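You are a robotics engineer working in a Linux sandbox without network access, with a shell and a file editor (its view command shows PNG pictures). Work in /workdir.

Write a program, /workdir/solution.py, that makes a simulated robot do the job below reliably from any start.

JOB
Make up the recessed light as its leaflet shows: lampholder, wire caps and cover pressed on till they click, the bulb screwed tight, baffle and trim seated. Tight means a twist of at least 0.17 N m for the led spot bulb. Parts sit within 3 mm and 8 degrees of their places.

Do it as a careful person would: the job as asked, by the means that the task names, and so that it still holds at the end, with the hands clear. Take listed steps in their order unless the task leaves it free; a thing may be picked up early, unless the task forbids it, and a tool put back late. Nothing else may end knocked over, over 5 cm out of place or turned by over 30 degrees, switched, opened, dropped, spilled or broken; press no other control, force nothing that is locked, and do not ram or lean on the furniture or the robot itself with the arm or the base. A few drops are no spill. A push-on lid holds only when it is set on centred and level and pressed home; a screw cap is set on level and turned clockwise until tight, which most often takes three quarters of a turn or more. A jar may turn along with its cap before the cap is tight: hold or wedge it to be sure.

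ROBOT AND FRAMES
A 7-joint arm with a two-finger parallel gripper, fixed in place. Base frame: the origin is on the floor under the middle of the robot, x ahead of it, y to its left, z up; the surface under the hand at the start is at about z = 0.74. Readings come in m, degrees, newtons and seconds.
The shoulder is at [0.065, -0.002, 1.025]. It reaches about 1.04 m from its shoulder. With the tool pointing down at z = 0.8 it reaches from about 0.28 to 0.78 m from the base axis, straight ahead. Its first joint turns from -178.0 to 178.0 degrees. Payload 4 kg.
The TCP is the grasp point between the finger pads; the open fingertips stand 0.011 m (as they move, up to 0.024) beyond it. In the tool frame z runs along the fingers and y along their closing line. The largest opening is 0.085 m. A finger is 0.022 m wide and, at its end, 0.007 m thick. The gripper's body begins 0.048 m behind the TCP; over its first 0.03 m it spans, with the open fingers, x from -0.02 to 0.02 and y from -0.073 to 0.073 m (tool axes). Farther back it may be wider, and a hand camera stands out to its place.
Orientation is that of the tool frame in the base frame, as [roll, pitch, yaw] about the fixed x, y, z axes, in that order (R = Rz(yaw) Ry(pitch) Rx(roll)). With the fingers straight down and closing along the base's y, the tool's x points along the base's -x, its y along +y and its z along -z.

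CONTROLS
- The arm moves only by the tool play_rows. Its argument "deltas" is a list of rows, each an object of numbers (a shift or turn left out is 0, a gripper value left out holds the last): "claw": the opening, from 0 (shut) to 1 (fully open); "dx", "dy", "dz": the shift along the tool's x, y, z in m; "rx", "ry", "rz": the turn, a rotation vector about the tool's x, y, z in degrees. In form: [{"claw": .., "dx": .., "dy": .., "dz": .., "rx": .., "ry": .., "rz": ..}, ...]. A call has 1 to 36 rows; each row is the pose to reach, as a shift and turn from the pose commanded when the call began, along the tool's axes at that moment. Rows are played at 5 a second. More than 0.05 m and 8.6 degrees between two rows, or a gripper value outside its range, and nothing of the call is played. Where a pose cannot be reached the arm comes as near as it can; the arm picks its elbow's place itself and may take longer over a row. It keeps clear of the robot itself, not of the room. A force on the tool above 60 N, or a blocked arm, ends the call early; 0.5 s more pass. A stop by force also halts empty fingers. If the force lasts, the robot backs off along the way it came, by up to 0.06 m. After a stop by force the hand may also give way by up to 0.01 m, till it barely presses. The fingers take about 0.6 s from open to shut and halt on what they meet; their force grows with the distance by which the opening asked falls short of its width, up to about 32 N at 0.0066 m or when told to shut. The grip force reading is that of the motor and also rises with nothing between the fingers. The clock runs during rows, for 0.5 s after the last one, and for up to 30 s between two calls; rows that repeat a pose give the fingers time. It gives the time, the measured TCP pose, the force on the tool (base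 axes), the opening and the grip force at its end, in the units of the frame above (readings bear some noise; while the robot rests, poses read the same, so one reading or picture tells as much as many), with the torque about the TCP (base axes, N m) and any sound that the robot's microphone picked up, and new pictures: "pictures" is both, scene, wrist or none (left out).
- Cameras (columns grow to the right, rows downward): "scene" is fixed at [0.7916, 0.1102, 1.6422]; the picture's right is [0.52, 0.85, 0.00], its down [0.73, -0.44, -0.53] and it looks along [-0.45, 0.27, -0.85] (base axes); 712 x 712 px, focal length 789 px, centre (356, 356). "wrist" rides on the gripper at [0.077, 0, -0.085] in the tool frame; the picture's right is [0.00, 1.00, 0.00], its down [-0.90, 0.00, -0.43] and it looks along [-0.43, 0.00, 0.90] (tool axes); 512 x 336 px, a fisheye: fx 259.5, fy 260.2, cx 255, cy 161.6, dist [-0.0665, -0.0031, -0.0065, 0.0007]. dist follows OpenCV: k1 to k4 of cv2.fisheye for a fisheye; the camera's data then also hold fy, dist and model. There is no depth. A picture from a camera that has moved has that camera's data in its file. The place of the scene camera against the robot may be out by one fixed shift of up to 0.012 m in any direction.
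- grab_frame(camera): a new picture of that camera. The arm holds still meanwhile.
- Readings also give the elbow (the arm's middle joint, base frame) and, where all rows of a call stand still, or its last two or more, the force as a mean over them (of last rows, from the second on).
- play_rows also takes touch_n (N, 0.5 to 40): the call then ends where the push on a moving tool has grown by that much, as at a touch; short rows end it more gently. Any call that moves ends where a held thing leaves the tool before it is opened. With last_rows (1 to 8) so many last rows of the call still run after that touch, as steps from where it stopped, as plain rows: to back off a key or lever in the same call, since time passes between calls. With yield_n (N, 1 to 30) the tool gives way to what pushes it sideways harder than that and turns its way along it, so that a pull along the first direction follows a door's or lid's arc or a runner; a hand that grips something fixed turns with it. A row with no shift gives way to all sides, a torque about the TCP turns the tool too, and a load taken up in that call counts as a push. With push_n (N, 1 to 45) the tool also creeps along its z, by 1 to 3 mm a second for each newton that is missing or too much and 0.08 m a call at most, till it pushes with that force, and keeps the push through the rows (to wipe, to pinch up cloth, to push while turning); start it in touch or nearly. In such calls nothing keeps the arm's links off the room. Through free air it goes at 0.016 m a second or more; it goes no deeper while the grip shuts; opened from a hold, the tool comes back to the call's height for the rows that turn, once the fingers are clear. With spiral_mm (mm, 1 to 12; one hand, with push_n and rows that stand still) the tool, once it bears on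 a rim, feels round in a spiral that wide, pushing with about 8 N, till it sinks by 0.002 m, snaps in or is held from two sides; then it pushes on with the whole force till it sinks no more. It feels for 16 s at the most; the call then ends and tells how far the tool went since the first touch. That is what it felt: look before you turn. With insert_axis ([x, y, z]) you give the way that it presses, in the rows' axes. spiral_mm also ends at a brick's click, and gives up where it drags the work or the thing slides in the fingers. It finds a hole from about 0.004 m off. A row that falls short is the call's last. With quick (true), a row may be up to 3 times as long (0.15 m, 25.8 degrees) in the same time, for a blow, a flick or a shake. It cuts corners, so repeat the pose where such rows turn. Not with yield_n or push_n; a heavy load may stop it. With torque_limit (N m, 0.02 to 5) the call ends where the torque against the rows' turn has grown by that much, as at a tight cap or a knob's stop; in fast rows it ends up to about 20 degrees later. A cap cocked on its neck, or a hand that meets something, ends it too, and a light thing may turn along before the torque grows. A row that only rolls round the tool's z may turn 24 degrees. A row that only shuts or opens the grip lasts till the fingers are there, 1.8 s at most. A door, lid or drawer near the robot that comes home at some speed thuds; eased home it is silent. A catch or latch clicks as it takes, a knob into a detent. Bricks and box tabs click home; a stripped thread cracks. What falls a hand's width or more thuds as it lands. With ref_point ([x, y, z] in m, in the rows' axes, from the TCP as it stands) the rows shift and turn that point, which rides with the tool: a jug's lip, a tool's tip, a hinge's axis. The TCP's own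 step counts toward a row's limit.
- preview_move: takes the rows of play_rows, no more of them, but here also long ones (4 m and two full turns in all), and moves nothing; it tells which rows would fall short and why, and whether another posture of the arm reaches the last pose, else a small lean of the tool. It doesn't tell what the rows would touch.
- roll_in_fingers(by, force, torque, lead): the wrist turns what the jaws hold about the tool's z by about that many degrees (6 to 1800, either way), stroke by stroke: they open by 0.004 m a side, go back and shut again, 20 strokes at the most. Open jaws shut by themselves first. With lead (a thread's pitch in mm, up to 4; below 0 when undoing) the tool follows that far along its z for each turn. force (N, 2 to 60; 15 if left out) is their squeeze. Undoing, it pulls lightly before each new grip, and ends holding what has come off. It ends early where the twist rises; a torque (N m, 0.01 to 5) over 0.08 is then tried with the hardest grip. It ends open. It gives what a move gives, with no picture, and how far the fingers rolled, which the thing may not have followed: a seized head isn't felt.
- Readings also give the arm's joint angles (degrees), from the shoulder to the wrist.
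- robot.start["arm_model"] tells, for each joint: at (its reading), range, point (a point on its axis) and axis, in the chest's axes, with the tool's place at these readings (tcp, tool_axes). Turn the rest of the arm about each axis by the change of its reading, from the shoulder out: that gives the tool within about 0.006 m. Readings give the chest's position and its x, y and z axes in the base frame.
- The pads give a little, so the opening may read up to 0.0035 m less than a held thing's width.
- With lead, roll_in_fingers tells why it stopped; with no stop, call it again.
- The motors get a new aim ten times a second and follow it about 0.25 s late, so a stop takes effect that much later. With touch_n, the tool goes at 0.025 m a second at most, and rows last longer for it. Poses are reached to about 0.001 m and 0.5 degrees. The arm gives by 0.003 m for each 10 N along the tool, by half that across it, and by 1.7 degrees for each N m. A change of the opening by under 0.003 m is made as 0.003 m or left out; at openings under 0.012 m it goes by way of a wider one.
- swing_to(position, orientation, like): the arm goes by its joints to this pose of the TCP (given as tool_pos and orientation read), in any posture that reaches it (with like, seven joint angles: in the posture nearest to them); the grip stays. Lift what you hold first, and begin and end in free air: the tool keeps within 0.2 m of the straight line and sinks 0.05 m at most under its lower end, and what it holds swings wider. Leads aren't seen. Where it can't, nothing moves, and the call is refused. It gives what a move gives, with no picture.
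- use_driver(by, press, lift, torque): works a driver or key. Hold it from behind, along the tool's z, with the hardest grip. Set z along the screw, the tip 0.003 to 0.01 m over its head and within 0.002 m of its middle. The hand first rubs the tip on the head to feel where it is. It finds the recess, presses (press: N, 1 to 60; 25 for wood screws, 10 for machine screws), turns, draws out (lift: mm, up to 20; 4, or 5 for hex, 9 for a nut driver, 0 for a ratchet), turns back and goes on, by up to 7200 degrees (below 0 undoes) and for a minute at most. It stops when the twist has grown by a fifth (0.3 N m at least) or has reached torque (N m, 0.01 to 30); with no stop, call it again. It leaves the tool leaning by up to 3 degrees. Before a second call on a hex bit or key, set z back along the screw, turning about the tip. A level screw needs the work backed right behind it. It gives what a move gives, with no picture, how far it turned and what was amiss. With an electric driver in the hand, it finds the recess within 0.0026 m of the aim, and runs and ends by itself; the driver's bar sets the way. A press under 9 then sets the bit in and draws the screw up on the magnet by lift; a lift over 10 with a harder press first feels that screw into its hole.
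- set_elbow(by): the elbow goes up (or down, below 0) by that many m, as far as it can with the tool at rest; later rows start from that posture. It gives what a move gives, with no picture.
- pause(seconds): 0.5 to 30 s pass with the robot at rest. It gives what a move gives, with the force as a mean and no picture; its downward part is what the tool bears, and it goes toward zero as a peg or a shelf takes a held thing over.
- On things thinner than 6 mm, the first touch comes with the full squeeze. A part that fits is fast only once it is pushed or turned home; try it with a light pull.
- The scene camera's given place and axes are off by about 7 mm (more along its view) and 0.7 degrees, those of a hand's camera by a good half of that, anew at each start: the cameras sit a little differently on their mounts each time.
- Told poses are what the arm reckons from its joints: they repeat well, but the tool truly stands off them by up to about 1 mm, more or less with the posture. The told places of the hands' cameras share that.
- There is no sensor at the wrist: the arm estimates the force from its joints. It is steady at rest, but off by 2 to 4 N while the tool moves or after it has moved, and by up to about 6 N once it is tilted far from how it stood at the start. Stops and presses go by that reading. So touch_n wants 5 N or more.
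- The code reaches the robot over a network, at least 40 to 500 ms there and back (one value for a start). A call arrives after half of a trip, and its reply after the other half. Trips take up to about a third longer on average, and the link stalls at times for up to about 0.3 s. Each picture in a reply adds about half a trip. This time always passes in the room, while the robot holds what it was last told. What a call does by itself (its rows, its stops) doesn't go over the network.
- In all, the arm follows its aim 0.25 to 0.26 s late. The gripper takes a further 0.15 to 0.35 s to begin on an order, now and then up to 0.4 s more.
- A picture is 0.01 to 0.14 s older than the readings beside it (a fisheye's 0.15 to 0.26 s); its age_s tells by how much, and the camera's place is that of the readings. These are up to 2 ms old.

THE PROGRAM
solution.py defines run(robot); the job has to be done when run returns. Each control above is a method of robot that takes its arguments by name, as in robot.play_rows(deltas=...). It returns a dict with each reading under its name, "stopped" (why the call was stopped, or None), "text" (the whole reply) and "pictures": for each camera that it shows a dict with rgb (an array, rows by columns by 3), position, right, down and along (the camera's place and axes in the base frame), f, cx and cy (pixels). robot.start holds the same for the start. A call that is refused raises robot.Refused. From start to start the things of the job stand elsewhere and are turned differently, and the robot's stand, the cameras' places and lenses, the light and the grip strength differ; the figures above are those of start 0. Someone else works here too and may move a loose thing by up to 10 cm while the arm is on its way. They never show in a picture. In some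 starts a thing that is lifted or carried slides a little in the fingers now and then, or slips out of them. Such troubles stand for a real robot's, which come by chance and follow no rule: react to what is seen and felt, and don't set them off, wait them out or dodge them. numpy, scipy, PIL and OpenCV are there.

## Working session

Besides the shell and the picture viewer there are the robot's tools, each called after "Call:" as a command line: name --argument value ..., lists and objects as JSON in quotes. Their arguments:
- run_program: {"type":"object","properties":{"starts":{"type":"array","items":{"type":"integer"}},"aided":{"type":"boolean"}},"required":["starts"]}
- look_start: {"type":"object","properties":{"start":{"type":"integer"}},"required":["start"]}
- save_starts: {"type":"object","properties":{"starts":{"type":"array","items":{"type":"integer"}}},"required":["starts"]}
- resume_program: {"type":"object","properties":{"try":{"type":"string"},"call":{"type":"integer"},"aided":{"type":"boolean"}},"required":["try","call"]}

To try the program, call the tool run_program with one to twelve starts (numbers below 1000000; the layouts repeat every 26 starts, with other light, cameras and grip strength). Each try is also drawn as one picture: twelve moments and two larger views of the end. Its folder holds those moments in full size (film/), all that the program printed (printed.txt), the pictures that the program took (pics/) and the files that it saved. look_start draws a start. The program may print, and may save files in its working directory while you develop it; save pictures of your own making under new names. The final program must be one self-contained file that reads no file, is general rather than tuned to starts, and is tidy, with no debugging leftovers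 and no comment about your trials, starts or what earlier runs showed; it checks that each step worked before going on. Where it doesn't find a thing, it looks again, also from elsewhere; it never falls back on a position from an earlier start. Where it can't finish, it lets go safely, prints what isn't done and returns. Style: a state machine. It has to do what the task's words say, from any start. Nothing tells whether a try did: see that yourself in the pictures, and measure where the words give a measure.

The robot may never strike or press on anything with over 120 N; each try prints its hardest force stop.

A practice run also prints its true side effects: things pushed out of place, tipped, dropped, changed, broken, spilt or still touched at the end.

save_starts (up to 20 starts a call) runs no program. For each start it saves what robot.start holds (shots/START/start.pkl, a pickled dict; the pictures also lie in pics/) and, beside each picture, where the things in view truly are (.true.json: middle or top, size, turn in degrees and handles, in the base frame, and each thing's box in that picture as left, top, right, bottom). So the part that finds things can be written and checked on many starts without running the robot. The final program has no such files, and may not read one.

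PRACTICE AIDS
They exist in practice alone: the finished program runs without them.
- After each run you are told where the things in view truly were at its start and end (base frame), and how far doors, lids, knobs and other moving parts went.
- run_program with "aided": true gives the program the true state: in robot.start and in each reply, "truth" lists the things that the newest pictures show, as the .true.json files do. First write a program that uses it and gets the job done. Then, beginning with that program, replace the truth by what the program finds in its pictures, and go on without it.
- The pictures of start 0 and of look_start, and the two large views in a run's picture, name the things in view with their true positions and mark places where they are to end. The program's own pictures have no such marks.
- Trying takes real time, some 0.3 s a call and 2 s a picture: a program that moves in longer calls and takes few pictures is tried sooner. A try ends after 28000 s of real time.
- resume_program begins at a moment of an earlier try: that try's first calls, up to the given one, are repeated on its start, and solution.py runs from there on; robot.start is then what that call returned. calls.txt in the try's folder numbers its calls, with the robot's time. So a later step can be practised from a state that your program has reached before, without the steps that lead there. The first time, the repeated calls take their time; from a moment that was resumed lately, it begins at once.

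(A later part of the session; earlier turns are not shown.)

```bash
cd /workdir; ls; wc -l dev/*.py; cat dev/mk.sh; cat dev/p5_job.py
```

```text
dev
pics
runs
shots
solution.py
start0
    37 dev/base.py
    48 dev/dbg.py
    27 dev/ev1.py
    39 dev/ev2.py
    30 dev/ev3.py
    20 dev/ev4.py
     7 dev/ev4b.py
    26 dev/ev5.py
    18 dev/ev6.py
    30 dev/lib.py
    21 dev/loss.py
    15 dev/loss2.py
    57 dev/meas.py
    29 dev/meas3.py
    17 dev/mont.py
   151 dev/p1_geom.py
   307 dev/p2_view.py
   232 dev/p2b_find.py
   294 dev/p3_arm.py
   315 dev/p4_bench.py
   504 dev/p5_job.py
    14 dev/show.py
    24 dev/slides.py
    24 dev/way.py
    28 dev/x1.py
    19 dev/x2.py
    37 dev/x3.py
     8 dev/x4.py
    48 dev/x5.py
    37 dev/x6.py
    14 dev/x7.py
    26 dev/x8.py
    14 dev/x9.py
    17 dev/xlib.py
  2534 total
cd /workdir; cat dev/p1_geom.py dev/p2_view.py dev/p2b_find.py dev/p3_arm.py dev/p4_bench.py dev/dbg.py dev/p5_job.py "$@" > solution.py; python3 -c "import ast;ast.parse(open('solution.py').read())"


# ---------------------------------------------------------------- the job

# A step of the leaflet: the part's place in the housing's frame, how far over it the part is lined up,
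# and the state that makes it fast there.
Step = namedtuple("Step", "shape home hover finish")
STEPS = [Step(HOLDER, level([0, 0, CAN_FLOOR]), 0.030, "press"),
         Step(BULB, level([0, 0, 0.049]), 0.045, "screw"),
         Step(CAP, level([BOX_AT, -WIRE_PITCH, 0.0405]), 0.022, "press"),
         Step(CAP, level([BOX_AT, WIRE_PITCH, 0.0405]), 0.022, "press"),
         Step(CAP, level([BOX_AT, 0, 0.0405]), 0.022, "press"),
         Step(COVER, level([BOX_AT, 0, 0.0535], 90), 0.022, "press"),
         Step(BAFFLE, level([0, 0, 0.0675]), 0.045, "seat"),
         Step(TRIM, level([0, 0, 0.097]), 0.022, "seat")]
BULB_TIGHT_AT, BULB_PITCH_MM, BULB_TWIST = 0.039, 3.6, 0.25
MOST_FAULTS, MOST_PICKS, MOST_MISSES = 6, 14, 4


class Job:
    """The state machine. Each state is a method that gives the name of the next one."""

    def __init__(self, robot):
        self.robot, self.arm = robot, Arm(robot)
        self.steps = list(STEPS)
        self.bench = self.planner = self.views = None
        self.thing = self.move = self.grip = self.seen = None
        self.faults = self.picks = self.misses = self.refusals = self.clicks = 0
        self.trouble, self.spots = "", []

    def run(self):
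        state = "survey"
        while state:
            TRACE(state, self)  # DBG
            try:
                state = getattr(self, state)()
            except (Fault, self.robot.Refused) as fault:
                TELL("FAULT", fault)  # DBG
                self.trouble = str(fault)
                self.faults += 1
                if self.faults > MOST_FAULTS + 3:
                    return self.report()
                state = "recover" if self.faults <= MOST_FAULTS else "give_up"

    # ---- helpers

    @property
    def shape(self):
        return self.steps[0].shape

    @property
    def home(self):
        return self.bench.housing @ self.steps[0].home

    def update_solids(self):
        self.arm.solids = self.bench.solids(self.thing if self.grip else None)
        self.arm.load = self.grip(self.shape.hull) if self.grip else NOTHING

    def observe(self):
        view = self.arm.look()
        self.bench.observe(view)
        self.update_solids()
        return view

    def go_to_view(self, target, distance, **options):
        """Takes the camera to a view of the target, from farther off where it can't come so near."""
        for more in (0.0, 0.03, 0.07, 0.13):
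            pose = self.arm.pick_viewpoint(target, distance + more, **options)
            if pose:
                self.arm.travel(pose)
                return True
        return False

    def view_thing(self, along=-UP):
        distance = 0.15 if self.shape is CAP else 0.2
        return self.go_to_view(self.thing.middle, distance, along=along, past=self.bench.solids(self.thing))

    def miss(self, count=1):
        self.misses += count
        if self.misses > MOST_MISSES:
            self.faults = max(self.faults, MOST_FAULTS)
            raise Fault("the " + self.shape.name + " was not found")

    def forget_thing(self):
        self.bench.forget(self.thing)
        self.update_solids()

    def lose_thing(self):
        """Forgets a part that isn't where it seemed to be."""
        TELL("not where it was", self.thing.quality, self.thing.middle, TRUE(self.shape, self.thing.pose))  # DBG
        self.bench.mirages.append((self.shape, self.thing.middle))
        self.forget_thing()
        self.miss()
        return "locate"

    def is_home(self, pose):
        """Whether a part sits at its place, though it may not be fast yet."""
        x, y, z = self.home.inverse()(pose.p)
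        lowest = -0.013 if self.shape is BULB else -0.004
        return np.hypot(x, y) < 0.003 and lowest < z < 0.003 and angle_between(pose.axis, UP) < (2 if self.shape.radius > 0.05 else 8)

    def shut_to(self):
        """The opening asked for a grip. It is not quite shut, so that a part that slips isn't flicked away."""
        return self.move.grasp.hold.width - (0.003 if self.shape is CAP else 0.007)

    def holding(self):
        return self.grip is not None and self.arm.width > self.shut_to() + 0.0012

    def see_grip(self, anyhow=False):
        """The part's pose in the tool frame as the picture shows it: slid down, or, with `anyhow`, swung round."""
        arm, shape = self.arm, HELD_BULB if self.shape is BULB else self.shape
        across = arm.pose.R[:, 1]
        down = unit(across[2] * across - UP)
        pads = Pose(arm.pose([0, 0, fingertip(arm.width) - 0.006]), np.column_stack([np.cross(across, down), across, down]))
        options = dict(views=[arm.look()], frame=pads, reaches=(10, 6, 3, 2), slack=0.001)
        last = arm.pose @ self.seen
        found = fit(shape, last, spread=(0, 0.0004, 0.006, 0, 6 * (self.shape in (HOLDER, BULB)), 0), **options)
        NOTE("grip q", found.quality, "moved", (found.pose.p - last.p) @ pads.R * 1000, float(found.pose.apart(last)[1]), TRUE(self.shape, arm.pose @ self.grip))  # DBG
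        if anyhow and found.quality < 0.7:
            guesses = [last.turned(turn(across * angle), pads.p).shifted(pads.R @ (x, 0, z))
                       for angle in range(-84, 85, 14) for x in (-0.008, 0, 0.008) for z in (-0.004, 0.004, 0.012)]
            swung = best_fit(shape, guesses, spread=(0.004, 0.0007, 0.004, 2, 6, 2), **options)
            NOTE("swung q", swung.quality, angle_between(swung.pose.axis, last.axis))  # DBG
            if swung.quality > found.quality + 0.3 and angle_between(swung.pose.axis, last.axis) > 12:
                found = swung
        return arm.pose.inverse() @ (found.pose if found.quality > 0.45 else last)

    def check_grip(self, anyhow=False):
        """Whether the part has moved in the fingers since it was last seen there; if so, the grip is corrected."""
        if not self.holding():
            raise Fault("the " + self.shape.name + " slipped out of the fingers")
        seen = self.see_grip(anyhow)
        distance, angle = seen.apart(self.seen)
        if distance < 0.0015 and angle < 2.5:
            return False
        self.grip, self.seen = seen @ self.seen.inverse() @ self.grip, seen
        self.update_solids()
        NOTE("slid %.1f mm %.1f deg" % (distance * 1000, angle), TRUE(self.shape, self.arm.pose @ self.grip))  # DBG
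        return True

    def tool_for(self, place):
        return place @ self.grip.inverse()

    def land(self, place):
        """Lowers the held part until it touches down at the place or on something over it."""
        if self.arm.lower(self.tool_for(place).shifted(UP * 0.012), 0.005, 8) < 0.003:
            self.arm.lower(self.tool_for(place).shifted(-UP * 0.004), 0.0015)
        NOTE("landed", self.height_over(place) * 1000)  # DBG

    def height_over(self, place):
        return (self.arm.pose @ self.grip).p[2] - place.p[2]

    def let_go(self, place, play):
        """Opens the fingers off the part, which stays at the place, and lifts the hand clear of it."""
        self.arm.set_opening(self.arm.width + 2 * play)
        self.thing.pose, self.thing.view, self.grip = place, None, None
        self.update_solids()
        self.lift_hand()

    def fingers_on(self, point, width=0.0, slants=(0,)):
        """Sets the fingertips on the part at a point; gives how much higher they met it."""
        arm = self.arm
        tool = self.planner.pressing(point, width, self.bench.solids(self.thing), slants)
        if tool is None:
            raise Fault("the fingers can't get at the " + self.shape.name)
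        arm.travel(tool.shifted(UP * HOVER))
        arm.set_opening(width)
        if arm.lower(tool.shifted(UP * 0.008), 0.005, 8) < 0.003:
            arm.line(tool.shifted(-UP * 0.004), 0.002, touch_n=6)
            arm.push(8, 4)
        NOTE("proud", (arm.pose.p[2] - tool.p[2]) * 1000, arm.clicks - self.clicks)  # DBG
        return arm.pose.p[2] - tool.p[2]

    def lift_hand(self):
        self.arm.go(self.arm.pose.shifted(UP * HOVER), 0.01)

    # ---- finding the way about

    def survey(self):
        """Sweeps the hand's camera over the bench, which the scene camera points at, until the housing shows."""
        arm, scene = self.arm, self.robot.start["pictures"]["scene"]
        eye, along = np.array(scene["position"]), np.array(scene["along"])
        middle = bearing(eye + along * (TABLE - eye[2]) / along[2] - arm.kin.foot)
        self.views, housing = [], Fit(None, 0.0)
        for offs, radius in (((-39, -13, 13), 0.5), ((-52, -26, 0, 26), 0.58), ((-78, -65, 39), 0.5)):
            sides = [middle + off for off in offs]
            for side in sides if bearing(arm.pose.p - arm.kin.foot) < np.mean(sides) else sides[::-1]:
                target = arm.kin.foot + radius * heading(side) + TABLE * UP
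                if arm.swing(viewpoint(target, 0.46, side, CAMERA_LEAN, 0)):
                    self.views.append(arm.look())
                    housing = max([housing] + find_housing(self.views[-1]), key=lambda found: found.quality)
            if housing.quality > 0.5:
                self.bench = Bench(housing.pose, find_leaflet(self.views, housing.pose))
                return "calibrate"
        raise Fault("the housing was not found")

    def calibrate(self):
        """Views the housing from four sides, to fix its place and the camera's place on the hand."""
        arm, housing = self.arm, self.bench.housing
        arm.solids = self.bench.solids()
        side = bearing(housing.p - arm.kin.foot)
        for off, target, distance in ((-135, (0.05, 0, 0.07), 0.23), (-45, (0.1, 0, 0.06), 0.19),
                                      (45, (0.02, 0, 0.08), 0.2), (135, (0.06, 0, 0.06), 0.23)):
            if self.go_to_view(housing(target), distance, yaws=[side + off + k for k in (-20, 0, 20)]):
                self.views.append(arm.look())
        found, mount = fit_with_mount(HOUSING, housing, self.views)
        NOTE("housing", found.pose.p, bearing(found.pose.R[:, 0]), found.quality, mount)  # DBG
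        if found.quality < 0.55:
            raise Fault("the housing could not be measured")
        arm.mount = mount
        self.bench = Bench(found.pose, find_leaflet(self.views[:-4], found.pose))
        self.planner = Planner(arm, self.bench)
        for view in self.views:
            self.bench.observe(view)
        self.bench.mark_table()
        self.update_solids()
        self.faults = 0
        return "locate"

    def search(self):
        """Looks for the step's part all over the table; failing that, on and in the larger things."""
        self.miss(2)
        self.arm.set_opening(FULL_OPEN)
        grid = [self.bench.housing([x, y, 0.02]) for y, order in ((-0.14, 1), (0.1, -1))
                for x in (-0.25, -0.08, 0.09, 0.26, 0.4)[::order]]
        last = [at_height(self.thing.middle, TABLE + 0.02)] if self.thing else []
        for target in last + grid:
            if self.go_to_view(target, 0.28):
                self.observe()
            if self.bench.loose(self.shape):
                return "locate"
        self.spots = [self.bench.housing([x, 0, 0.04]) for x in (0.0, BOX_AT)] + [
            thing.middle for shape in (BAFFLE, TRIM, COVER, STAND) for thing in self.bench.loose(shape)]
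        return "examine"

    def examine(self):
        """Looks from three sides for a part that has fallen or sits amiss, however and on whatever it rests."""
        if not self.spots:
            return "locate"
        spot, arm = self.spots.pop(0), self.arm
        arm.set_opening(FULL_OPEN)
        side = bearing(spot - arm.kin.foot)
        views = [arm.look() for slant in (0 * UP, 0.4 * heading(side + 60), 0.4 * heading(side - 60))
                 if self.go_to_view(spot, 0.2, along=slant - UP)]
        taken = [thing.middle for thing in self.bench.things if thing.shape is self.shape]
        found = find_anywhere(self.shape, views, self.home, taken) if len(views) > 1 else Fit(self.home, 0.0)
        TELL("examined", found.quality, self.bench.housing.inverse()(found.pose(self.shape.middle)), TRUE(self.shape, found.pose))  # DBG
        if found.quality < 0.5:
            return "examine"
        self.thing, self.spots = Thing(self.shape, found.pose, found.quality, views[0]), []
        self.bench.things.append(self.thing)
        self.update_solids()
        return "measure"

    def locate(self):
        """Takes a close look at the part that is to go in next."""
        parts = self.bench.loose(self.shape)
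        if not parts:
            return "search"
        if self.thing not in parts:
            self.thing = min(parts, key=lambda part: self.planner.snags(part) + np.linalg.norm(part.middle - self.arm.pose.p))
        self.arm.set_opening(FULL_OPEN)
        self.thing.view = None
        if self.view_thing():
            self.observe()
        return "measure" if self.thing.view and self.thing in self.bench.things else self.lose_thing()

    def measure(self):
        """Adds slanted views, to see whether the part lies flat and which way round it is."""
        thing, shape = self.thing, self.shape
        views, pose, sense = [thing.view], thing.pose, 0.0
        NOTE("located", thing.pose.p, thing.quality, TRUE(shape, thing.pose))  # DBG
        for end in (1, -1):
            on_its_side = abs(pose.axis[2]) < 0.7
            aside = pose.axis if on_its_side else heading(bearing(self.arm.kin.foot - pose.p) + 45)
            if self.view_thing(-UP - end * unit(at_height(aside, 0)) * (1.0 if on_its_side else 0.6)):
                views.append(self.arm.look())
            guesses = [pose.turned(turn(UP * yaw), thing.middle) for yaw in ((0, 90) if shape is HOLDER else (0,))]
            flat = best_fit(shape, guesses, views)
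            leaning = fit(shape, flat.pose, views, LEANING, reaches=(12, 8, 5, 3, 2))
            pose, thing.quality = leaning if leaning.quality > flat.quality + 0.12 else flat
            sense = sum(SENSES[shape](view, pose) for view in views) if shape in SENSES else 1.0
            NOTE("measured", flat.quality, leaning.quality, "sense", [round(float(SENSES[shape](view, pose)), 3) for view in views] if shape in SENSES else "", TRUE(shape, pose))  # DBG
            if thing.quality > 0.75 and abs(sense) > 0.1 and (shape is not CAP or not on_its_side):
                break
        thing.pose = pose if sense >= 0 else reversed_ends(shape, pose)
        self.update_solids()
        if thing.quality < 0.5:
            return self.lose_thing()
        return self.steps[0].finish if self.is_home(thing.pose) else "plan"

    # ---- moving a part

    def plan(self):
        self.move = self.planner.plan(self.thing, self.thing.pose, self.home)
        if self.move:
            NOTE("move", self.move.final, float(self.move.cost), float(self.move.grasp.cost), "tool", self.move.grasp.tool.p, self.move.grasp.tool.axis, "w", self.move.grasp.hold.width, float(self.move.grasp.play), float(self.move.play), "to", self.move.place.p, self.move.place.axis)  # DBG
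            return "pick"
        if self.shape is COVER:
            return "drag"
        raise Fault("there is no way to take the " + self.shape.name)

    def drag(self):
        """Slides a part that can't be gripped to where it can, with the fingertips on its top."""
        shift = self.planner.slide(self.thing)
        self.picks += 1
        if shift is None or self.picks > MOST_PICKS:
            raise Fault("there is no way to take the " + self.shape.name)
        self.fingers_on(self.thing.pose(UP * self.shape.height), 0.0, range(0, 46, 15))
        self.arm.line(self.arm.pose.shifted(shift), 0.005, push_n=8, insert_axis=(-UP @ self.arm.pose.R).tolist())
        self.thing.pose = self.thing.pose.shifted(shift)
        self.update_solids()
        self.lift_hand()
        return "locate"

    def pick(self):
        arm, thing, grasp = self.arm, self.thing, self.move.grasp
        self.picks += 1
        if self.picks > MOST_PICKS:
            raise Fault("the " + self.shape.name + " was taken up too often")
        arm.travel(grasp.tool.shifted(UP * HOVER))
        view = arm.look()
        found = fit(self.shape, thing.pose, [view], (0.002, 0.002, 0, 0, 0, 3))
        NOTE("pre q", found.quality, (found.pose.p - thing.pose.p) * 1000, TRUE(self.shape, found.pose))  # DBG
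        if found.quality < 0.4 or found.pose.apart(thing.pose)[0] > 0.004:
            self.planner.failed.append(grasp.tool)
            TELL("moved?", found.quality)  # DBG
            return "locate"
        arm.set_opening(grasp.hold.width + 2 * grasp.play)
        if arm.lower(grasp.tool, 0.005, 8) > 0.003:
            self.planner.failed.append(grasp.tool)
            raise Fault("the fingers met something beside the " + self.shape.name)
        arm.set_opening(self.shut_to())
        self.grip = self.seen = grasp.grip.shifted((arm.pose.inverse() @ grasp.tool).p * (1, 0, 1))
        self.clicks = arm.clicks
        self.update_solids()
        if not self.holding() or arm.width > grasp.hold.width + 0.004:
            self.planner.failed.append(grasp.tool)
            self.let_go(thing.pose, grasp.play)
            raise Fault("the fingers did not take the " + self.shape.name)
        self.seen = self.see_grip()
        return "carry"

    def carry(self):
        """Takes the part over its place, keeping it low, and makes up for any slide in the fingers."""
        arm, planner, solids = self.arm, self.planner, self.bench.solids(self.thing)
        margin = 0.011
        for _ in range(6):
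            move = self.move
            grasp = move.grasp._replace(grip=self.grip, posture=arm.joints)
            moves = (planner.placings(grasp, [move.place], solids, move.final)
                     or planner.placings(grasp, planner.homes(self.shape, self.home) if move.final else [], solids, True))
            if not moves:
                raise Fault("the " + self.shape.name + " has turned too far in the fingers")
            self.move = moves[0]
            goal = self.tool_for(self.move.place).shifted(UP * (self.steps[0].hover if move.final else 0.012))
            way = planner.carry_way(goal, margin)
            NOTE("way", len(way) if way else None, max(w(arm.load)[:, 2].min() for w in way) - TABLE if way else 0)  # DBG
            DROP(self, way)  # DBG
            stopped = arm.follow(way + [goal], touch_n=10) if way else arm.travel(goal)
            slid = self.check_grip(anyhow=self.shape is not CAP)
            if stopped: TELL("carry stopped", stopped[:50], slid)  # DBG
            if not stopped and not slid:
                return "insert" if self.move.final else "set_down"
            margin += 0.015 * (not slid)
        raise Fault("the " + self.shape.name + " could not be brought to its place")

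    def set_down(self):
        place = self.move.place
        self.land(place)
        if self.height_over(place) > 0.002:
            self.arm.push(6, 4)
        self.let_go(place, self.move.play)
        return "locate"

    def insert(self):
        """Lowers the part into its place, feeling round for the opening where it lands too high."""
        arm, place, step = self.arm, self.move.place, self.steps[0]
        self.land(place)
        arm.push(14 if step.finish == "press" else 6)
        NOTE("pushed", self.height_over(place) * 1000)  # DBG
        if self.height_over(place) > 0.003:
            self.check_grip()
        if self.height_over(place) > 0.003:
            TELL("spiral", self.height_over(place) * 1000)  # DBG
            arm.push(12, spiral_mm=4)
            NOTE("spiralled", self.height_over(place) * 1000)  # DBG
        if self.holding() and -0.007 < self.height_over(place) <= 0.003:
            self.let_go(place, self.move.play)
            return step.finish
        arm.go(arm.pose.shifted(UP * (step.hover - self.height_over(place))), 0.005)
        self.refusals += 1
        if self.refusals % 2 == 0:
            raise Fault("the " + self.shape.name + " would not go in")
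        return "carry"

    # ---- making a part fast

    def press(self):
        """Presses on the part's top, harder and harder, until it clicks."""
        arm = self.arm
        proud = self.fingers_on(self.home(UP * self.shape.height), 0.026 if self.shape is HOLDER else 0.0)
        in_place = -0.004 < proud < 0.004
        for force in (20, 32, 45):
            if in_place and arm.clicks == self.clicks:
                arm.push(force, 10)
                NOTE("pressed", force, arm.clicks - self.clicks)  # DBG
        self.lift_hand()
        if not in_place or arm.clicks == self.clicks:
            raise Fault("the " + self.shape.name + " did not click home")
        return "advance"

    def screw(self):
        """Takes the bulb from above and turns it in until the twist rises at once on a new try."""
        arm = self.arm
        tool = self.planner.pressing(self.home(UP * (BULB.height - 0.017)), 0.05, self.bench.solids(self.thing))
        if tool is None:
            raise Fault("the fingers can't get at the bulb")
        arm.travel(tool.shifted(UP * HOVER))
        arm.set_opening(0.068)
        found = fit(BULB, self.home, [arm.look()], (0.004, 0.004, 0.004, 0, 0, 0))
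        NOTE("bulb", found.quality, (found.pose.p - self.home.p) * 1000, TRUE(BULB, found.pose))  # DBG
        if arm.lower(tool, 0.005, 8) > 0.003:
            raise Fault("the fingers met the bulb's top")
        for _ in range(5):
            reply = arm.note(self.robot.roll_in_fingers(by=1300, force=20, torque=BULB_TWIST, lead=BULB_PITCH_MM))
            if "twist" in (reply["stopped"] or "") and reply["fingers rolled"] < 45:
                break
        else:
            raise Fault("the bulb did not come tight")
        self.lift_hand()
        self.thing.pose = self.bench.housing @ level(UP * BULB_TIGHT_AT)
        proud = self.fingers_on(self.thing.pose(UP * BULB.height))
        self.lift_hand()
        if abs(proud) > 0.003:
            raise Fault("the bulb is not all the way in")
        return "advance"

    def seat(self):
        """Feels at three points that the ring lies level and all the way down."""
        for side in (0, 120, 240):
            proud = self.fingers_on(self.home(0.058 * heading(side) + UP * self.shape.height))
            self.lift_hand()
            if abs(proud) > 0.0028:
                raise Fault("the " + self.shape.name + " is not seated")
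        return "advance"

    def advance(self):
        self.thing.fixed = True
        self.steps.pop(0)
        self.thing = None
        self.faults = self.picks = self.misses = self.refusals = 0
        self.planner.failed.clear()
        return "locate" if self.steps else "retreat"

    # ---- trouble and the end

    def recover(self):
        """Frees the hand, puts aside what it still holds and takes the step up again."""
        if self.planner is None:
            self.bench = None
            self.arm.rise(0.1)
            return "survey"
        if not self.steps:
            return "retreat"
        if self.holding():
            self.arm.go(self.arm.pose.shifted(UP * 0.01))
            self.check_grip(anyhow=self.shape is not CAP)
            grasp = self.move.grasp._replace(grip=self.grip, posture=self.arm.joints)
            moves = self.planner.ways_aside(self.thing, [grasp], True) or self.planner.ways_aside(self.thing, [grasp], False)
            self.move = moves[0] if moves else self.move._replace(place=self.thing.pose, final=False)
            return "carry"
        if self.grip:
            self.thing.pose, self.grip = self.arm.pose @ self.grip, None
            self.spots = [at_height(self.thing.middle, TABLE + 0.02)]
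        elif self.thing and np.linalg.norm(self.thing.pose.p - self.home.p) < 0.02:
            self.spots = [self.thing.middle]
        self.arm.rise()
        if self.spots:
            self.forget_thing()
        return "examine"

    def give_up(self):
        """Sets down what the hand still holds where it was taken from."""
        if self.holding():
            tool = self.tool_for(self.thing.pose)
            self.arm.travel(tool.shifted(UP * HOVER))
            self.arm.lower(tool.shifted(-UP * 0.004))
            self.let_go(self.thing.pose, 0.004)
        return "retreat"

    def retreat(self):
        self.arm.rise(0.06)
        return "report"

    def report(self):
        if self.steps:
            print("Not done:", ", ".join(step.shape.name for step in self.steps), "-", self.trouble)
        else:
            print("The light is made up.")


def run(robot):
    Job(robot).run()
```

```bash
cd /workdir; cat dev/p3_arm.py dev/dbg.py
```

```text
# ---------------------------------------------------------------- room to move

class Solid(namedtuple("Solid", "pose hx hy radius top wall", defaults=(0.0,))):
    """An upright prism with a rounded rectangle for its plan; with `wall`, only its wall of that thickness."""

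    def side(self, points):
        """How far points lie beside it, seen from above."""
        q = np.abs((points - self.pose.p) @ self.pose.R[:, :2]) - (self.hx, self.hy)
        side = np.linalg.norm(np.maximum(q, 0), axis=-1) + np.minimum(q.max(-1), 0) - self.radius
        return np.abs(side + self.wall / 2) - self.wall / 2 if self.wall else side

    def gap(self, points):
        side, above = self.side(points), points[..., 2] - self.top
        return np.hypot(np.maximum(side, 0), np.maximum(above, 0)) + np.minimum(np.maximum(side, above), 0)

    def near(self, points, margin):
        """A quick first test of which points may be within a margin of it."""
        span = np.hypot(self.hx, self.hy) + self.radius + margin
        return ((points[..., 2] < self.top + margin) & (np.abs(points[..., 0] - self.pose.p[0]) < span)
                & (np.abs(points[..., 1] - self.pose.p[1]) < span))


def solids_of(shape, pose):
    """What a thing puts in the hand's way."""
    if shape is HOUSING:
        box = pose @ level([BOX_AT, 0, 0])
        return [Solid(pose @ level([0.035, 0, 0]), 0.125, 0.079, 0, TABLE + PLATE_TOP),
                Solid(pose, 0, 0, CAN_BORE + 0.003, TABLE + CAN_TOP, 0.003),
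                Solid(pose, 0, 0, 0.0236, TABLE + SEAT_TOP, 0.004),
                Solid(box, BOX_HX + 0.002, BOX_HY + 0.002, 0, TABLE + BOX_TOP, 0.002)] + [
                Solid(box @ level([0, k * WIRE_PITCH, 0]), 0, 0, 0.003, TABLE + WIRE_TIP) for k in (-1, 0, 1)]
    if shape is LEAFLET:
        return [Solid(pose @ level([0, 0.1 + 0.5 * rise * LEAFLET_SLOPE, 0]), 0.22, 0.11 - 0.5 * rise * LEAFLET_SLOPE,
                      0, TABLE + rise + 0.045) for rise in np.arange(0, LEAFLET.height, 0.045)]
    if shape.rings and pose.axis[2] > 0.99:
        return [Solid(level(pose(shape.middle)), 0, 0, radius, pose.p[2] + top, wall) for radius, top, wall in shape.rings]
    pieces = [pose(points) for points in ((BULB_BASE, BULB_BODY) if shape is BULB else (shape.hull,))]
    boxes = [cv2.minAreaRect(points[:, :2].astype(np.float32) * 1000) for points in pieces]
    return [Solid(level(at_height(centre, 0) / 1000, yaw), size[0] / 2000, size[1] / 2000, 0, points[:, 2].max())
            for points, (centre, size, yaw) in zip(pieces, boxes)]


@lru_cache(maxsize=64)
def hand_points(millimetres):
    """Points all over the gripper's surface, closest together on the fingers."""
    points = []
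    for low, high in hand_boxes(millimetres / 1000):
        spacing = 0.004 if high[2] > 0 else 0.009 if high[2] > -0.08 else 0.02
        lines = [np.linspace(a, b, int(np.ceil((b - a) / spacing)) + 1) for a, b in zip(low, high)]
        grid = np.stack(np.meshgrid(*lines), axis=-1).reshape(-1, 3)
        points.append(grid[(np.isclose(grid, low) | np.isclose(grid, high)).any(1)])
    return np.vstack(points)


def hand(width):
    return hand_points(int(round(width * 1000)))


def ride(points, poses):
    return points @ np.array([pose.R.T for pose in poses]) + np.array([pose.p for pose in poses])[:, None]


def clearance(points, poses, solids, ample=0.03):
    """For each pose, the least gap between the points that ride on it and the solids."""
    least = np.full(len(poses), ample)
    world = ride(points, poses) if len(poses) else None
    for solid in solids if len(poses) else ():
        near = solid.near(world, ample)
        np.minimum.at(least, np.nonzero(near)[0], solid.gap(world[near]))
    return least


def headroom(points, poses, solids, margin):
    """For each pose, how far it has to be raised for the points that ride on it to pass over the solids."""
    world, rise = ride(points, poses), np.zeros(len(poses))
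    for solid in solids:
        near = solid.near(world, margin)
        needed = (solid.top + margin - world[near][:, 2]) * (solid.side(world[near]) < margin)
        np.maximum.at(rise, np.nonzero(near)[0], needed)
    return rise


def between(a, b, count):
    """Poses on the straight way from a to b, both included."""
    twist = Rotation.from_matrix(b.R @ a.R.T).as_rotvec(degrees=True)
    return [Pose(a.p + k * (b.p - a.p), turn(k * twist) @ a.R) for k in np.linspace(0, 1, count)]


# ---------------------------------------------------------------- the arm

class Fault(Exception):
    """A step did not work out; the job goes on from a fresh look."""


CRUISE = TABLE + 0.135
NOTHING = np.zeros((0, 3))
TABLE_TOP = Solid(level([0, 0, 0]), 2.0, 2.0, 0, TABLE)


class Arm:
    """Moves the tool, keeping the hand, the arm and what it holds clear of the known solids."""

    def __init__(self, robot):
        self.robot = robot
        self.kin = Kinematics(robot.start)
        self.mount = np.zeros(6)
        self.solids = []
        self.load = NOTHING
        self.clicks = 0
        self.note(robot.start)

    def note(self, reply):
        LOG(reply)  # DBG
        self.reply = reply
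        self.clicks += "snap" in reply["text"]
        self.pose = Pose(np.array(reply["tool_pos"]),
                         Rotation.from_euler("xyz", reply["orientation"], degrees=True).as_matrix())
        self.joints = np.array(reply["joint angles"])
        self.width = reply["grip_width"]
        self.force = np.array(reply["force"])
        return reply

    def look(self):
        reply = self.robot.grab_frame(camera="wrist")
        SAVE(reply, self)  # DBG
        return View(reply["pictures"]["wrist"], self.pose, self.width, self.mount)

    def set_opening(self, width):
        return self.note(self.robot.play_rows(deltas=[{"claw": float(np.clip(width / FULL_OPEN, 0, 1))}]))

    def follow(self, way, step=0.025, **options):
        """Goes through the poses in turn, `step` m a row at the most, unless something stops it."""
        stations = []
        for a, b in zip([self.pose] + way, way):
            distance, angle = a.apart(b)
            stations += between(a, b, 2 + int(max(distance / step, angle / 6) * 0.999))[1:]
        for first in range(0, len(stations), 35):
            relative = [self.pose.inverse() @ pose for pose in stations[first:first + 35]]
            changes = [np.r_[pose.p, Rotation.from_matrix(pose.R).as_rotvec(degrees=True)] for pose in relative]
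            rows = [dict(zip(("dx", "dy", "dz", "rx", "ry", "rz"), change.tolist())) for change in changes]
            if self.note(self.robot.play_rows(deltas=rows + rows[-1:], **options))["stopped"]:
                break
        return self.reply["stopped"]

    def line(self, goal, step=0.025, **options):
        """Goes straight to the goal; gives what stopped it. A part that was let go of is no reason to stop."""
        stopped = self.follow([goal], step, **options)
        if stopped and "left the tool" in stopped and not len(self.load):
            return self.follow([goal], step, **options)
        return stopped

    def go(self, goal, step=0.025):
        """A straight move through free air, which has to arrive."""
        for _ in range(3):
            if self.line(goal, step):
                raise Fault("a move was stopped: " + self.reply["stopped"])
            distance, angle = self.pose.apart(goal)
            if distance < 0.004 and angle < 2:
                return
        raise Fault("a pose was out of reach")

    def lower(self, goal, step=0.002, touch=6.0):
        """Goes toward the goal until something is in the way; gives the distance that is left."""
        for _ in range(4):
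            before = self.pose.apart(goal)[0]
            stopped = self.line(goal, step, touch_n=touch)
            left = self.pose.apart(goal)[0]
            if stopped and "force" not in stopped:
                raise Fault("a move was stopped: " + stopped)
            if not stopped or before - left < 0.001 or left < 0.002:
                break
        return left

    def push(self, force, rows=6, **options):
        """Pushes straight down with a force."""
        return self.note(self.robot.play_rows(deltas=[{}] * rows, push_n=force,
                                              insert_axis=(-UP @ self.pose.R).tolist(), **options))

    def body(self):
        return np.vstack([hand(self.width), self.load])

    def links_clear(self, postures):
        """For each posture, whether the arm from the elbow to the wrist stays off the solids."""
        joints = self.kin.forward(postures)[2]
        points = np.concatenate([joints[:, 3:6] + k * (joints[:, 4:7] - joints[:, 3:6]) for k in (0, 0.5, 1)], axis=1)
        return np.min([solid.gap(points).min(1) for solid in self.solids + [TABLE_TOP]], axis=0) > 0.07

    def ease(self, poses):
        """For each pose, the margin in degrees with which the arm can hold it (below 0: it can't), and how."""
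        postures, margin = self.kin.postures([pose.p for pose in poses], [pose.R for pose in poses])
        radius = np.array([np.hypot(*(pose.p - self.kin.foot)[:2]) for pose in poses])
        return np.where(self.links_clear(postures) & (radius > 0.18), margin, -99.0), postures

    def can_follow(self, way):
        """Whether the joints can follow a way from where they are, off their limits and without a jump."""
        margin, postures = self.ease([self.pose] + way)
        same_wrist = abs(postures[0, 6] - self.joints[6]) < 90 and postures[0, 5] * self.joints[5] > 0
        return same_wrist and margin[2:].min() > 5 and np.abs(np.diff(postures, axis=0)).max() < 40

    def way_is_clear(self, way, body):
        """Whether the way keeps 2 cm off everything, or at least comes no nearer than its ends."""
        gaps = clearance(body, way, self.solids + [TABLE_TOP])
        return gaps.min() >= min(0.02, gaps[0], gaps[-1]) - 0.0005

    def aloft(self, pose, body, extra=0.0):
        """A pose of the same attitude over everything on the table, drawn in if the reach asks for it."""
        rise = max(0.0, CRUISE + extra - pose(body)[:, 2].min())
        inward = unit(at_height(self.kin.foot - pose.p, 0))
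        options = [pose.shifted(UP * rise + inward * k) for k in (0, 0.02, -0.03, 0.04, -0.06, 0.07, 0.1, 0.15, 0.2)]
        margin = self.ease(options)[0]
        good = [clear and m for clear, m in zip(clearance(body, options, self.solids) >= 0.02, np.clip(margin, -1, 10))]
        return options[int(np.argmax(good))]

    def swing_is_clear(self, start, goal, body):
        postures = start + np.linspace(0, 1, 25)[:, None] * (goal - start)
        way = [Pose(p, R) for p, R in zip(*self.kin.forward(postures)[:2])]
        lowest = min(pose(body)[:, 2].min() for pose in way)
        return lowest > CRUISE - 0.015 and self.way_is_clear(way, body) and self.links_clear(postures).all()

    def swing_joints(self, posture, halvings=2):
        """Goes to a posture by the joints, in halves where the whole swing is refused."""
        p, R = (a[0] for a in self.kin.forward(posture[None])[:2])
        try:
            self.note(self.robot.swing_to(position=p.tolist(), like=posture.tolist(),
                                          orientation=Rotation.from_matrix(R).as_euler("xyz", degrees=True).tolist()))
        except self.robot.Refused:
            NOTE("refused", posture)  # DBG
            return bool(halvings) and all(self.swing_joints(q, halvings - 1) for q in ((self.joints + posture) / 2, posture))
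        if self.reply["stopped"]:
            raise Fault("a swing was stopped: " + self.reply["stopped"])
        return True

    def swing(self, goal):
        return self.swing_joints(self.ease([goal])[1][0])

    def rise(self, extra=0.0):
        goal = self.aloft(self.pose, self.body(), extra)
        if self.pose.apart(goal)[0] > 0.003:
            self.go(goal)

    def travel(self, goal):
        """Takes the tool to the goal: straight if that is free, else over the top of everything."""
        body, straight = self.body(), between(self.pose, goal, 18)
        if self.way_is_clear(straight, body) and self.can_follow(straight):
            return self.go(goal)
        for extra in (0.0, 0.04, 0.08):
            start, end = self.aloft(self.pose, body, extra), self.aloft(goal, body, extra)
            if self.swing_is_clear(*self.ease([start, end])[1], body):
                self.rise(extra)
                if self.swing(end):
                    return self.go(goal)
        self.rise(0.04)
        for place in (self.pose.p, goal.p):
            side = bearing(place - self.kin.foot)
            self.swing(Pose(self.kin.foot + 0.45 * heading(side) + UP * (TABLE + 0.33), tool_down(side)))
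        if not self.swing(self.aloft(goal, body, 0.04)):
            raise Fault("the arm found no way to a pose")
        return self.go(goal)

    def low_ways(self, goal, margin):
        """Ways to the goal that keep the hand and its load a margin over what is under them.

        They bow to either side, and turn the tool the shortest way round or as the joints would."""
        middle, (first, last) = self.load.mean(0), self.ease([self.pose, goal])[1]
        a, b = self.pose(middle), goal(middle)
        length, aside = np.linalg.norm(b - a), np.cross(UP, unit(at_height(b - a, 0)))
        for bow in [bow for bow in np.linspace(-0.2, 0.2, 11) if abs(bow) < length + 0.001]:
            count = 2 + int(max((length + 2 * abs(bow)) / 0.015, np.abs(last - first).max() / 5))
            share = np.linspace(0, 1, count)[:, None]
            places = a + share * (b - a) + bow * np.sin(np.pi * share) * aside
            for turns in ([pose.R for pose in between(self.pose, goal, count)],
                          self.kin.forward(first + share * (last - first))[1]):
                way = [Pose(at_height(p - R @ middle, TABLE - 0.05), R) for p, R in zip(places, turns)]
                rise = headroom(self.body(), way, self.solids + [TABLE_TOP], margin)
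                rise[[0, -1]] = np.maximum(rise[[0, -1]], np.array([self.pose.p[2], goal.p[2]]) - way[0].p[2])
                steps_apart = np.abs(np.arange(count) - np.arange(count)[:, None])
                rise = (rise - 0.02 * np.maximum(steps_apart - 1, 0)).max(1)
                yield [pose.shifted(UP * k) for pose, k in zip(way, rise)]

    def pick_viewpoint(self, target, distance, yaws=range(0, 360, 20), along=-UP, past=()):
        """A pose near the present posture that shows a target, about `along` a direction and `past` solids."""
        poses = [viewpoint(target, distance, yaw, pitch, aim) for yaw in yaws
                 for pitch, aim in ((0, 14), (12, 14), (25, 14), (25, 0), (40, 14), (55, 14), (-15, 14), (-30, 14))]
        eyes = np.array([pose(CAMERA_AT) for pose in poses])
        margin, postures = self.ease(poses)
        gaps = clearance(self.body(), poses, self.solids + [TABLE_TOP])
        cost = (np.array([angle_between(target - eye, along) for eye in eyes]) + 2 * np.maximum(20 - margin, 0)
                + 0.08 * np.abs(postures - self.joints).max(1) + 1000 * ((margin < 8) | (gaps < 0.02)))
        rays = target + np.linspace(0.1, 1, 40)[:, None, None] * (eyes - target)
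        for solid in past:
            cost += 8000 * np.maximum(0.008 - solid.gap(rays).min(0), 0)
        return poses[np.argmin(cost)] if cost.min() < 1000 else None


import pickle as _pk
_n = [0]; _state = ["", ""]
def LOG(reply, tag=""):
    keep = [l for l in reply["text"].split("\n") if not l.startswith(("chest", "elbow", "joints allow", "mean force", "grip_force"))]
    open("log.txt", "a").write(tag + " | ".join(keep).replace("joint angles","q").replace("orientation","o").replace("tool_pos","p").replace("grip_","").replace("the force on the tool changed by as much as was asked","TOUCH").split("; the commanded")[0].replace(", "," ") + "\n")
def _fmt(a):
    with np.printoptions(precision=4, suppress=True, linewidth=200):
        return " ".join(("%.4f" % x if isinstance(x, float) else str(x)) for x in a)
def NOTE(*a):
    open("log.txt", "a").write("## " + _fmt(a) + "\n")
def TELL(*a):
    NOTE("!!", *a); print("%s/%s t%.0f:" % (_state[1], _state[0], _job[0].arm.reply["t"]), _fmt(a)[:150])
_job = [None]; _truth = [None]
def TRACE(state, job):
    _job[0] = job
    _state[:] = state, job.steps[0].shape.name.split()[-1] if job.steps else "end"
    open("log.txt", "a").write("==== %s %s\n" % (_state[1], state))
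def SAVE(reply, arm):
    _n[0] += 1
    pic = list(reply["pictures"].values())[0]
    f = f"v{_n[0]:03d}_{_state[1]}_{_state[0]}.pkl"
    NOTE("pic", f); job = _job[0]; _truth[0] = reply.get("truth")
    tup = lambda P: None if P is None else (P.p, P.R)
    _pk.dump(dict(pic=pic, p=arm.pose.p, R=arm.pose.R, mount=arm.mount.copy(), width=arm.width, truth=reply.get("truth"), t=arm.reply["t"],
                  H=tup(job.bench.housing) if job.bench else None, grip=tup(job.grip), thing=tup(job.thing.pose) if job.thing else None,
                  things=[(x.shape.name, x.pose.p, x.pose.R, x.fixed) for x in job.bench.things] if job.bench else []), open(f, "wb"))
_KEY = {'lampholder': 'lampholder', 'bulb': 'bulb', 'wire cap': 'cap', 'cover': 'cover', 'baffle': 'baffle', 'trim': 'ring'}
def TRUE(shape, pose):
    T = [t for t in _truth[0] or [] if _KEY[shape.name] in t["name"]]
    if not T: return "no truth"
    t = min(T, key=lambda t: np.linalg.norm(pose(shape.middle) - t["centre"]))
    return "true-est %s tilt %s/%.1f dyaw %.0f" % (((t["centre"] - pose(shape.middle)) * 1000).round(1), t["tilt"], angle_between(pose.axis, UP),
        wrap(t["yaw"] - bearing(pose.axis if abs(pose.axis[2]) < 0.9 else pose.R[:, 0])))

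DROPS = ""
_rng = [None]; _dropped = set()
def DROP(job, way):
    key = (len(job.steps),)
    if not way or not job.move.final or key in _dropped or job.shape.name.split()[-1] not in DROPS: return
    _rng[0] = _rng[0] or np.random.default_rng(int(abs(job.robot.start["pictures"]["scene"]["position"][0]) * 1e6) + len(DROPS))
    _dropped.add(key)
    if job.shape is CAP and _rng[0].random() < 0.5: return
    k = max(1, int(len(way) * _rng[0].uniform(0.45, 1.05)))
    job.arm.follow(way[:k])
    job.arm.set_opening(job.arm.width + 0.012); job.arm.set_opening(job.shut_to() if job.shape.radius < 0.05 else 0.085); job.arm.width = 0.0
    raise Fault("test drop at %s" % job.bench.housing.inverse()((job.arm.pose @ job.grip)(job.shape.middle)).round(3))
```

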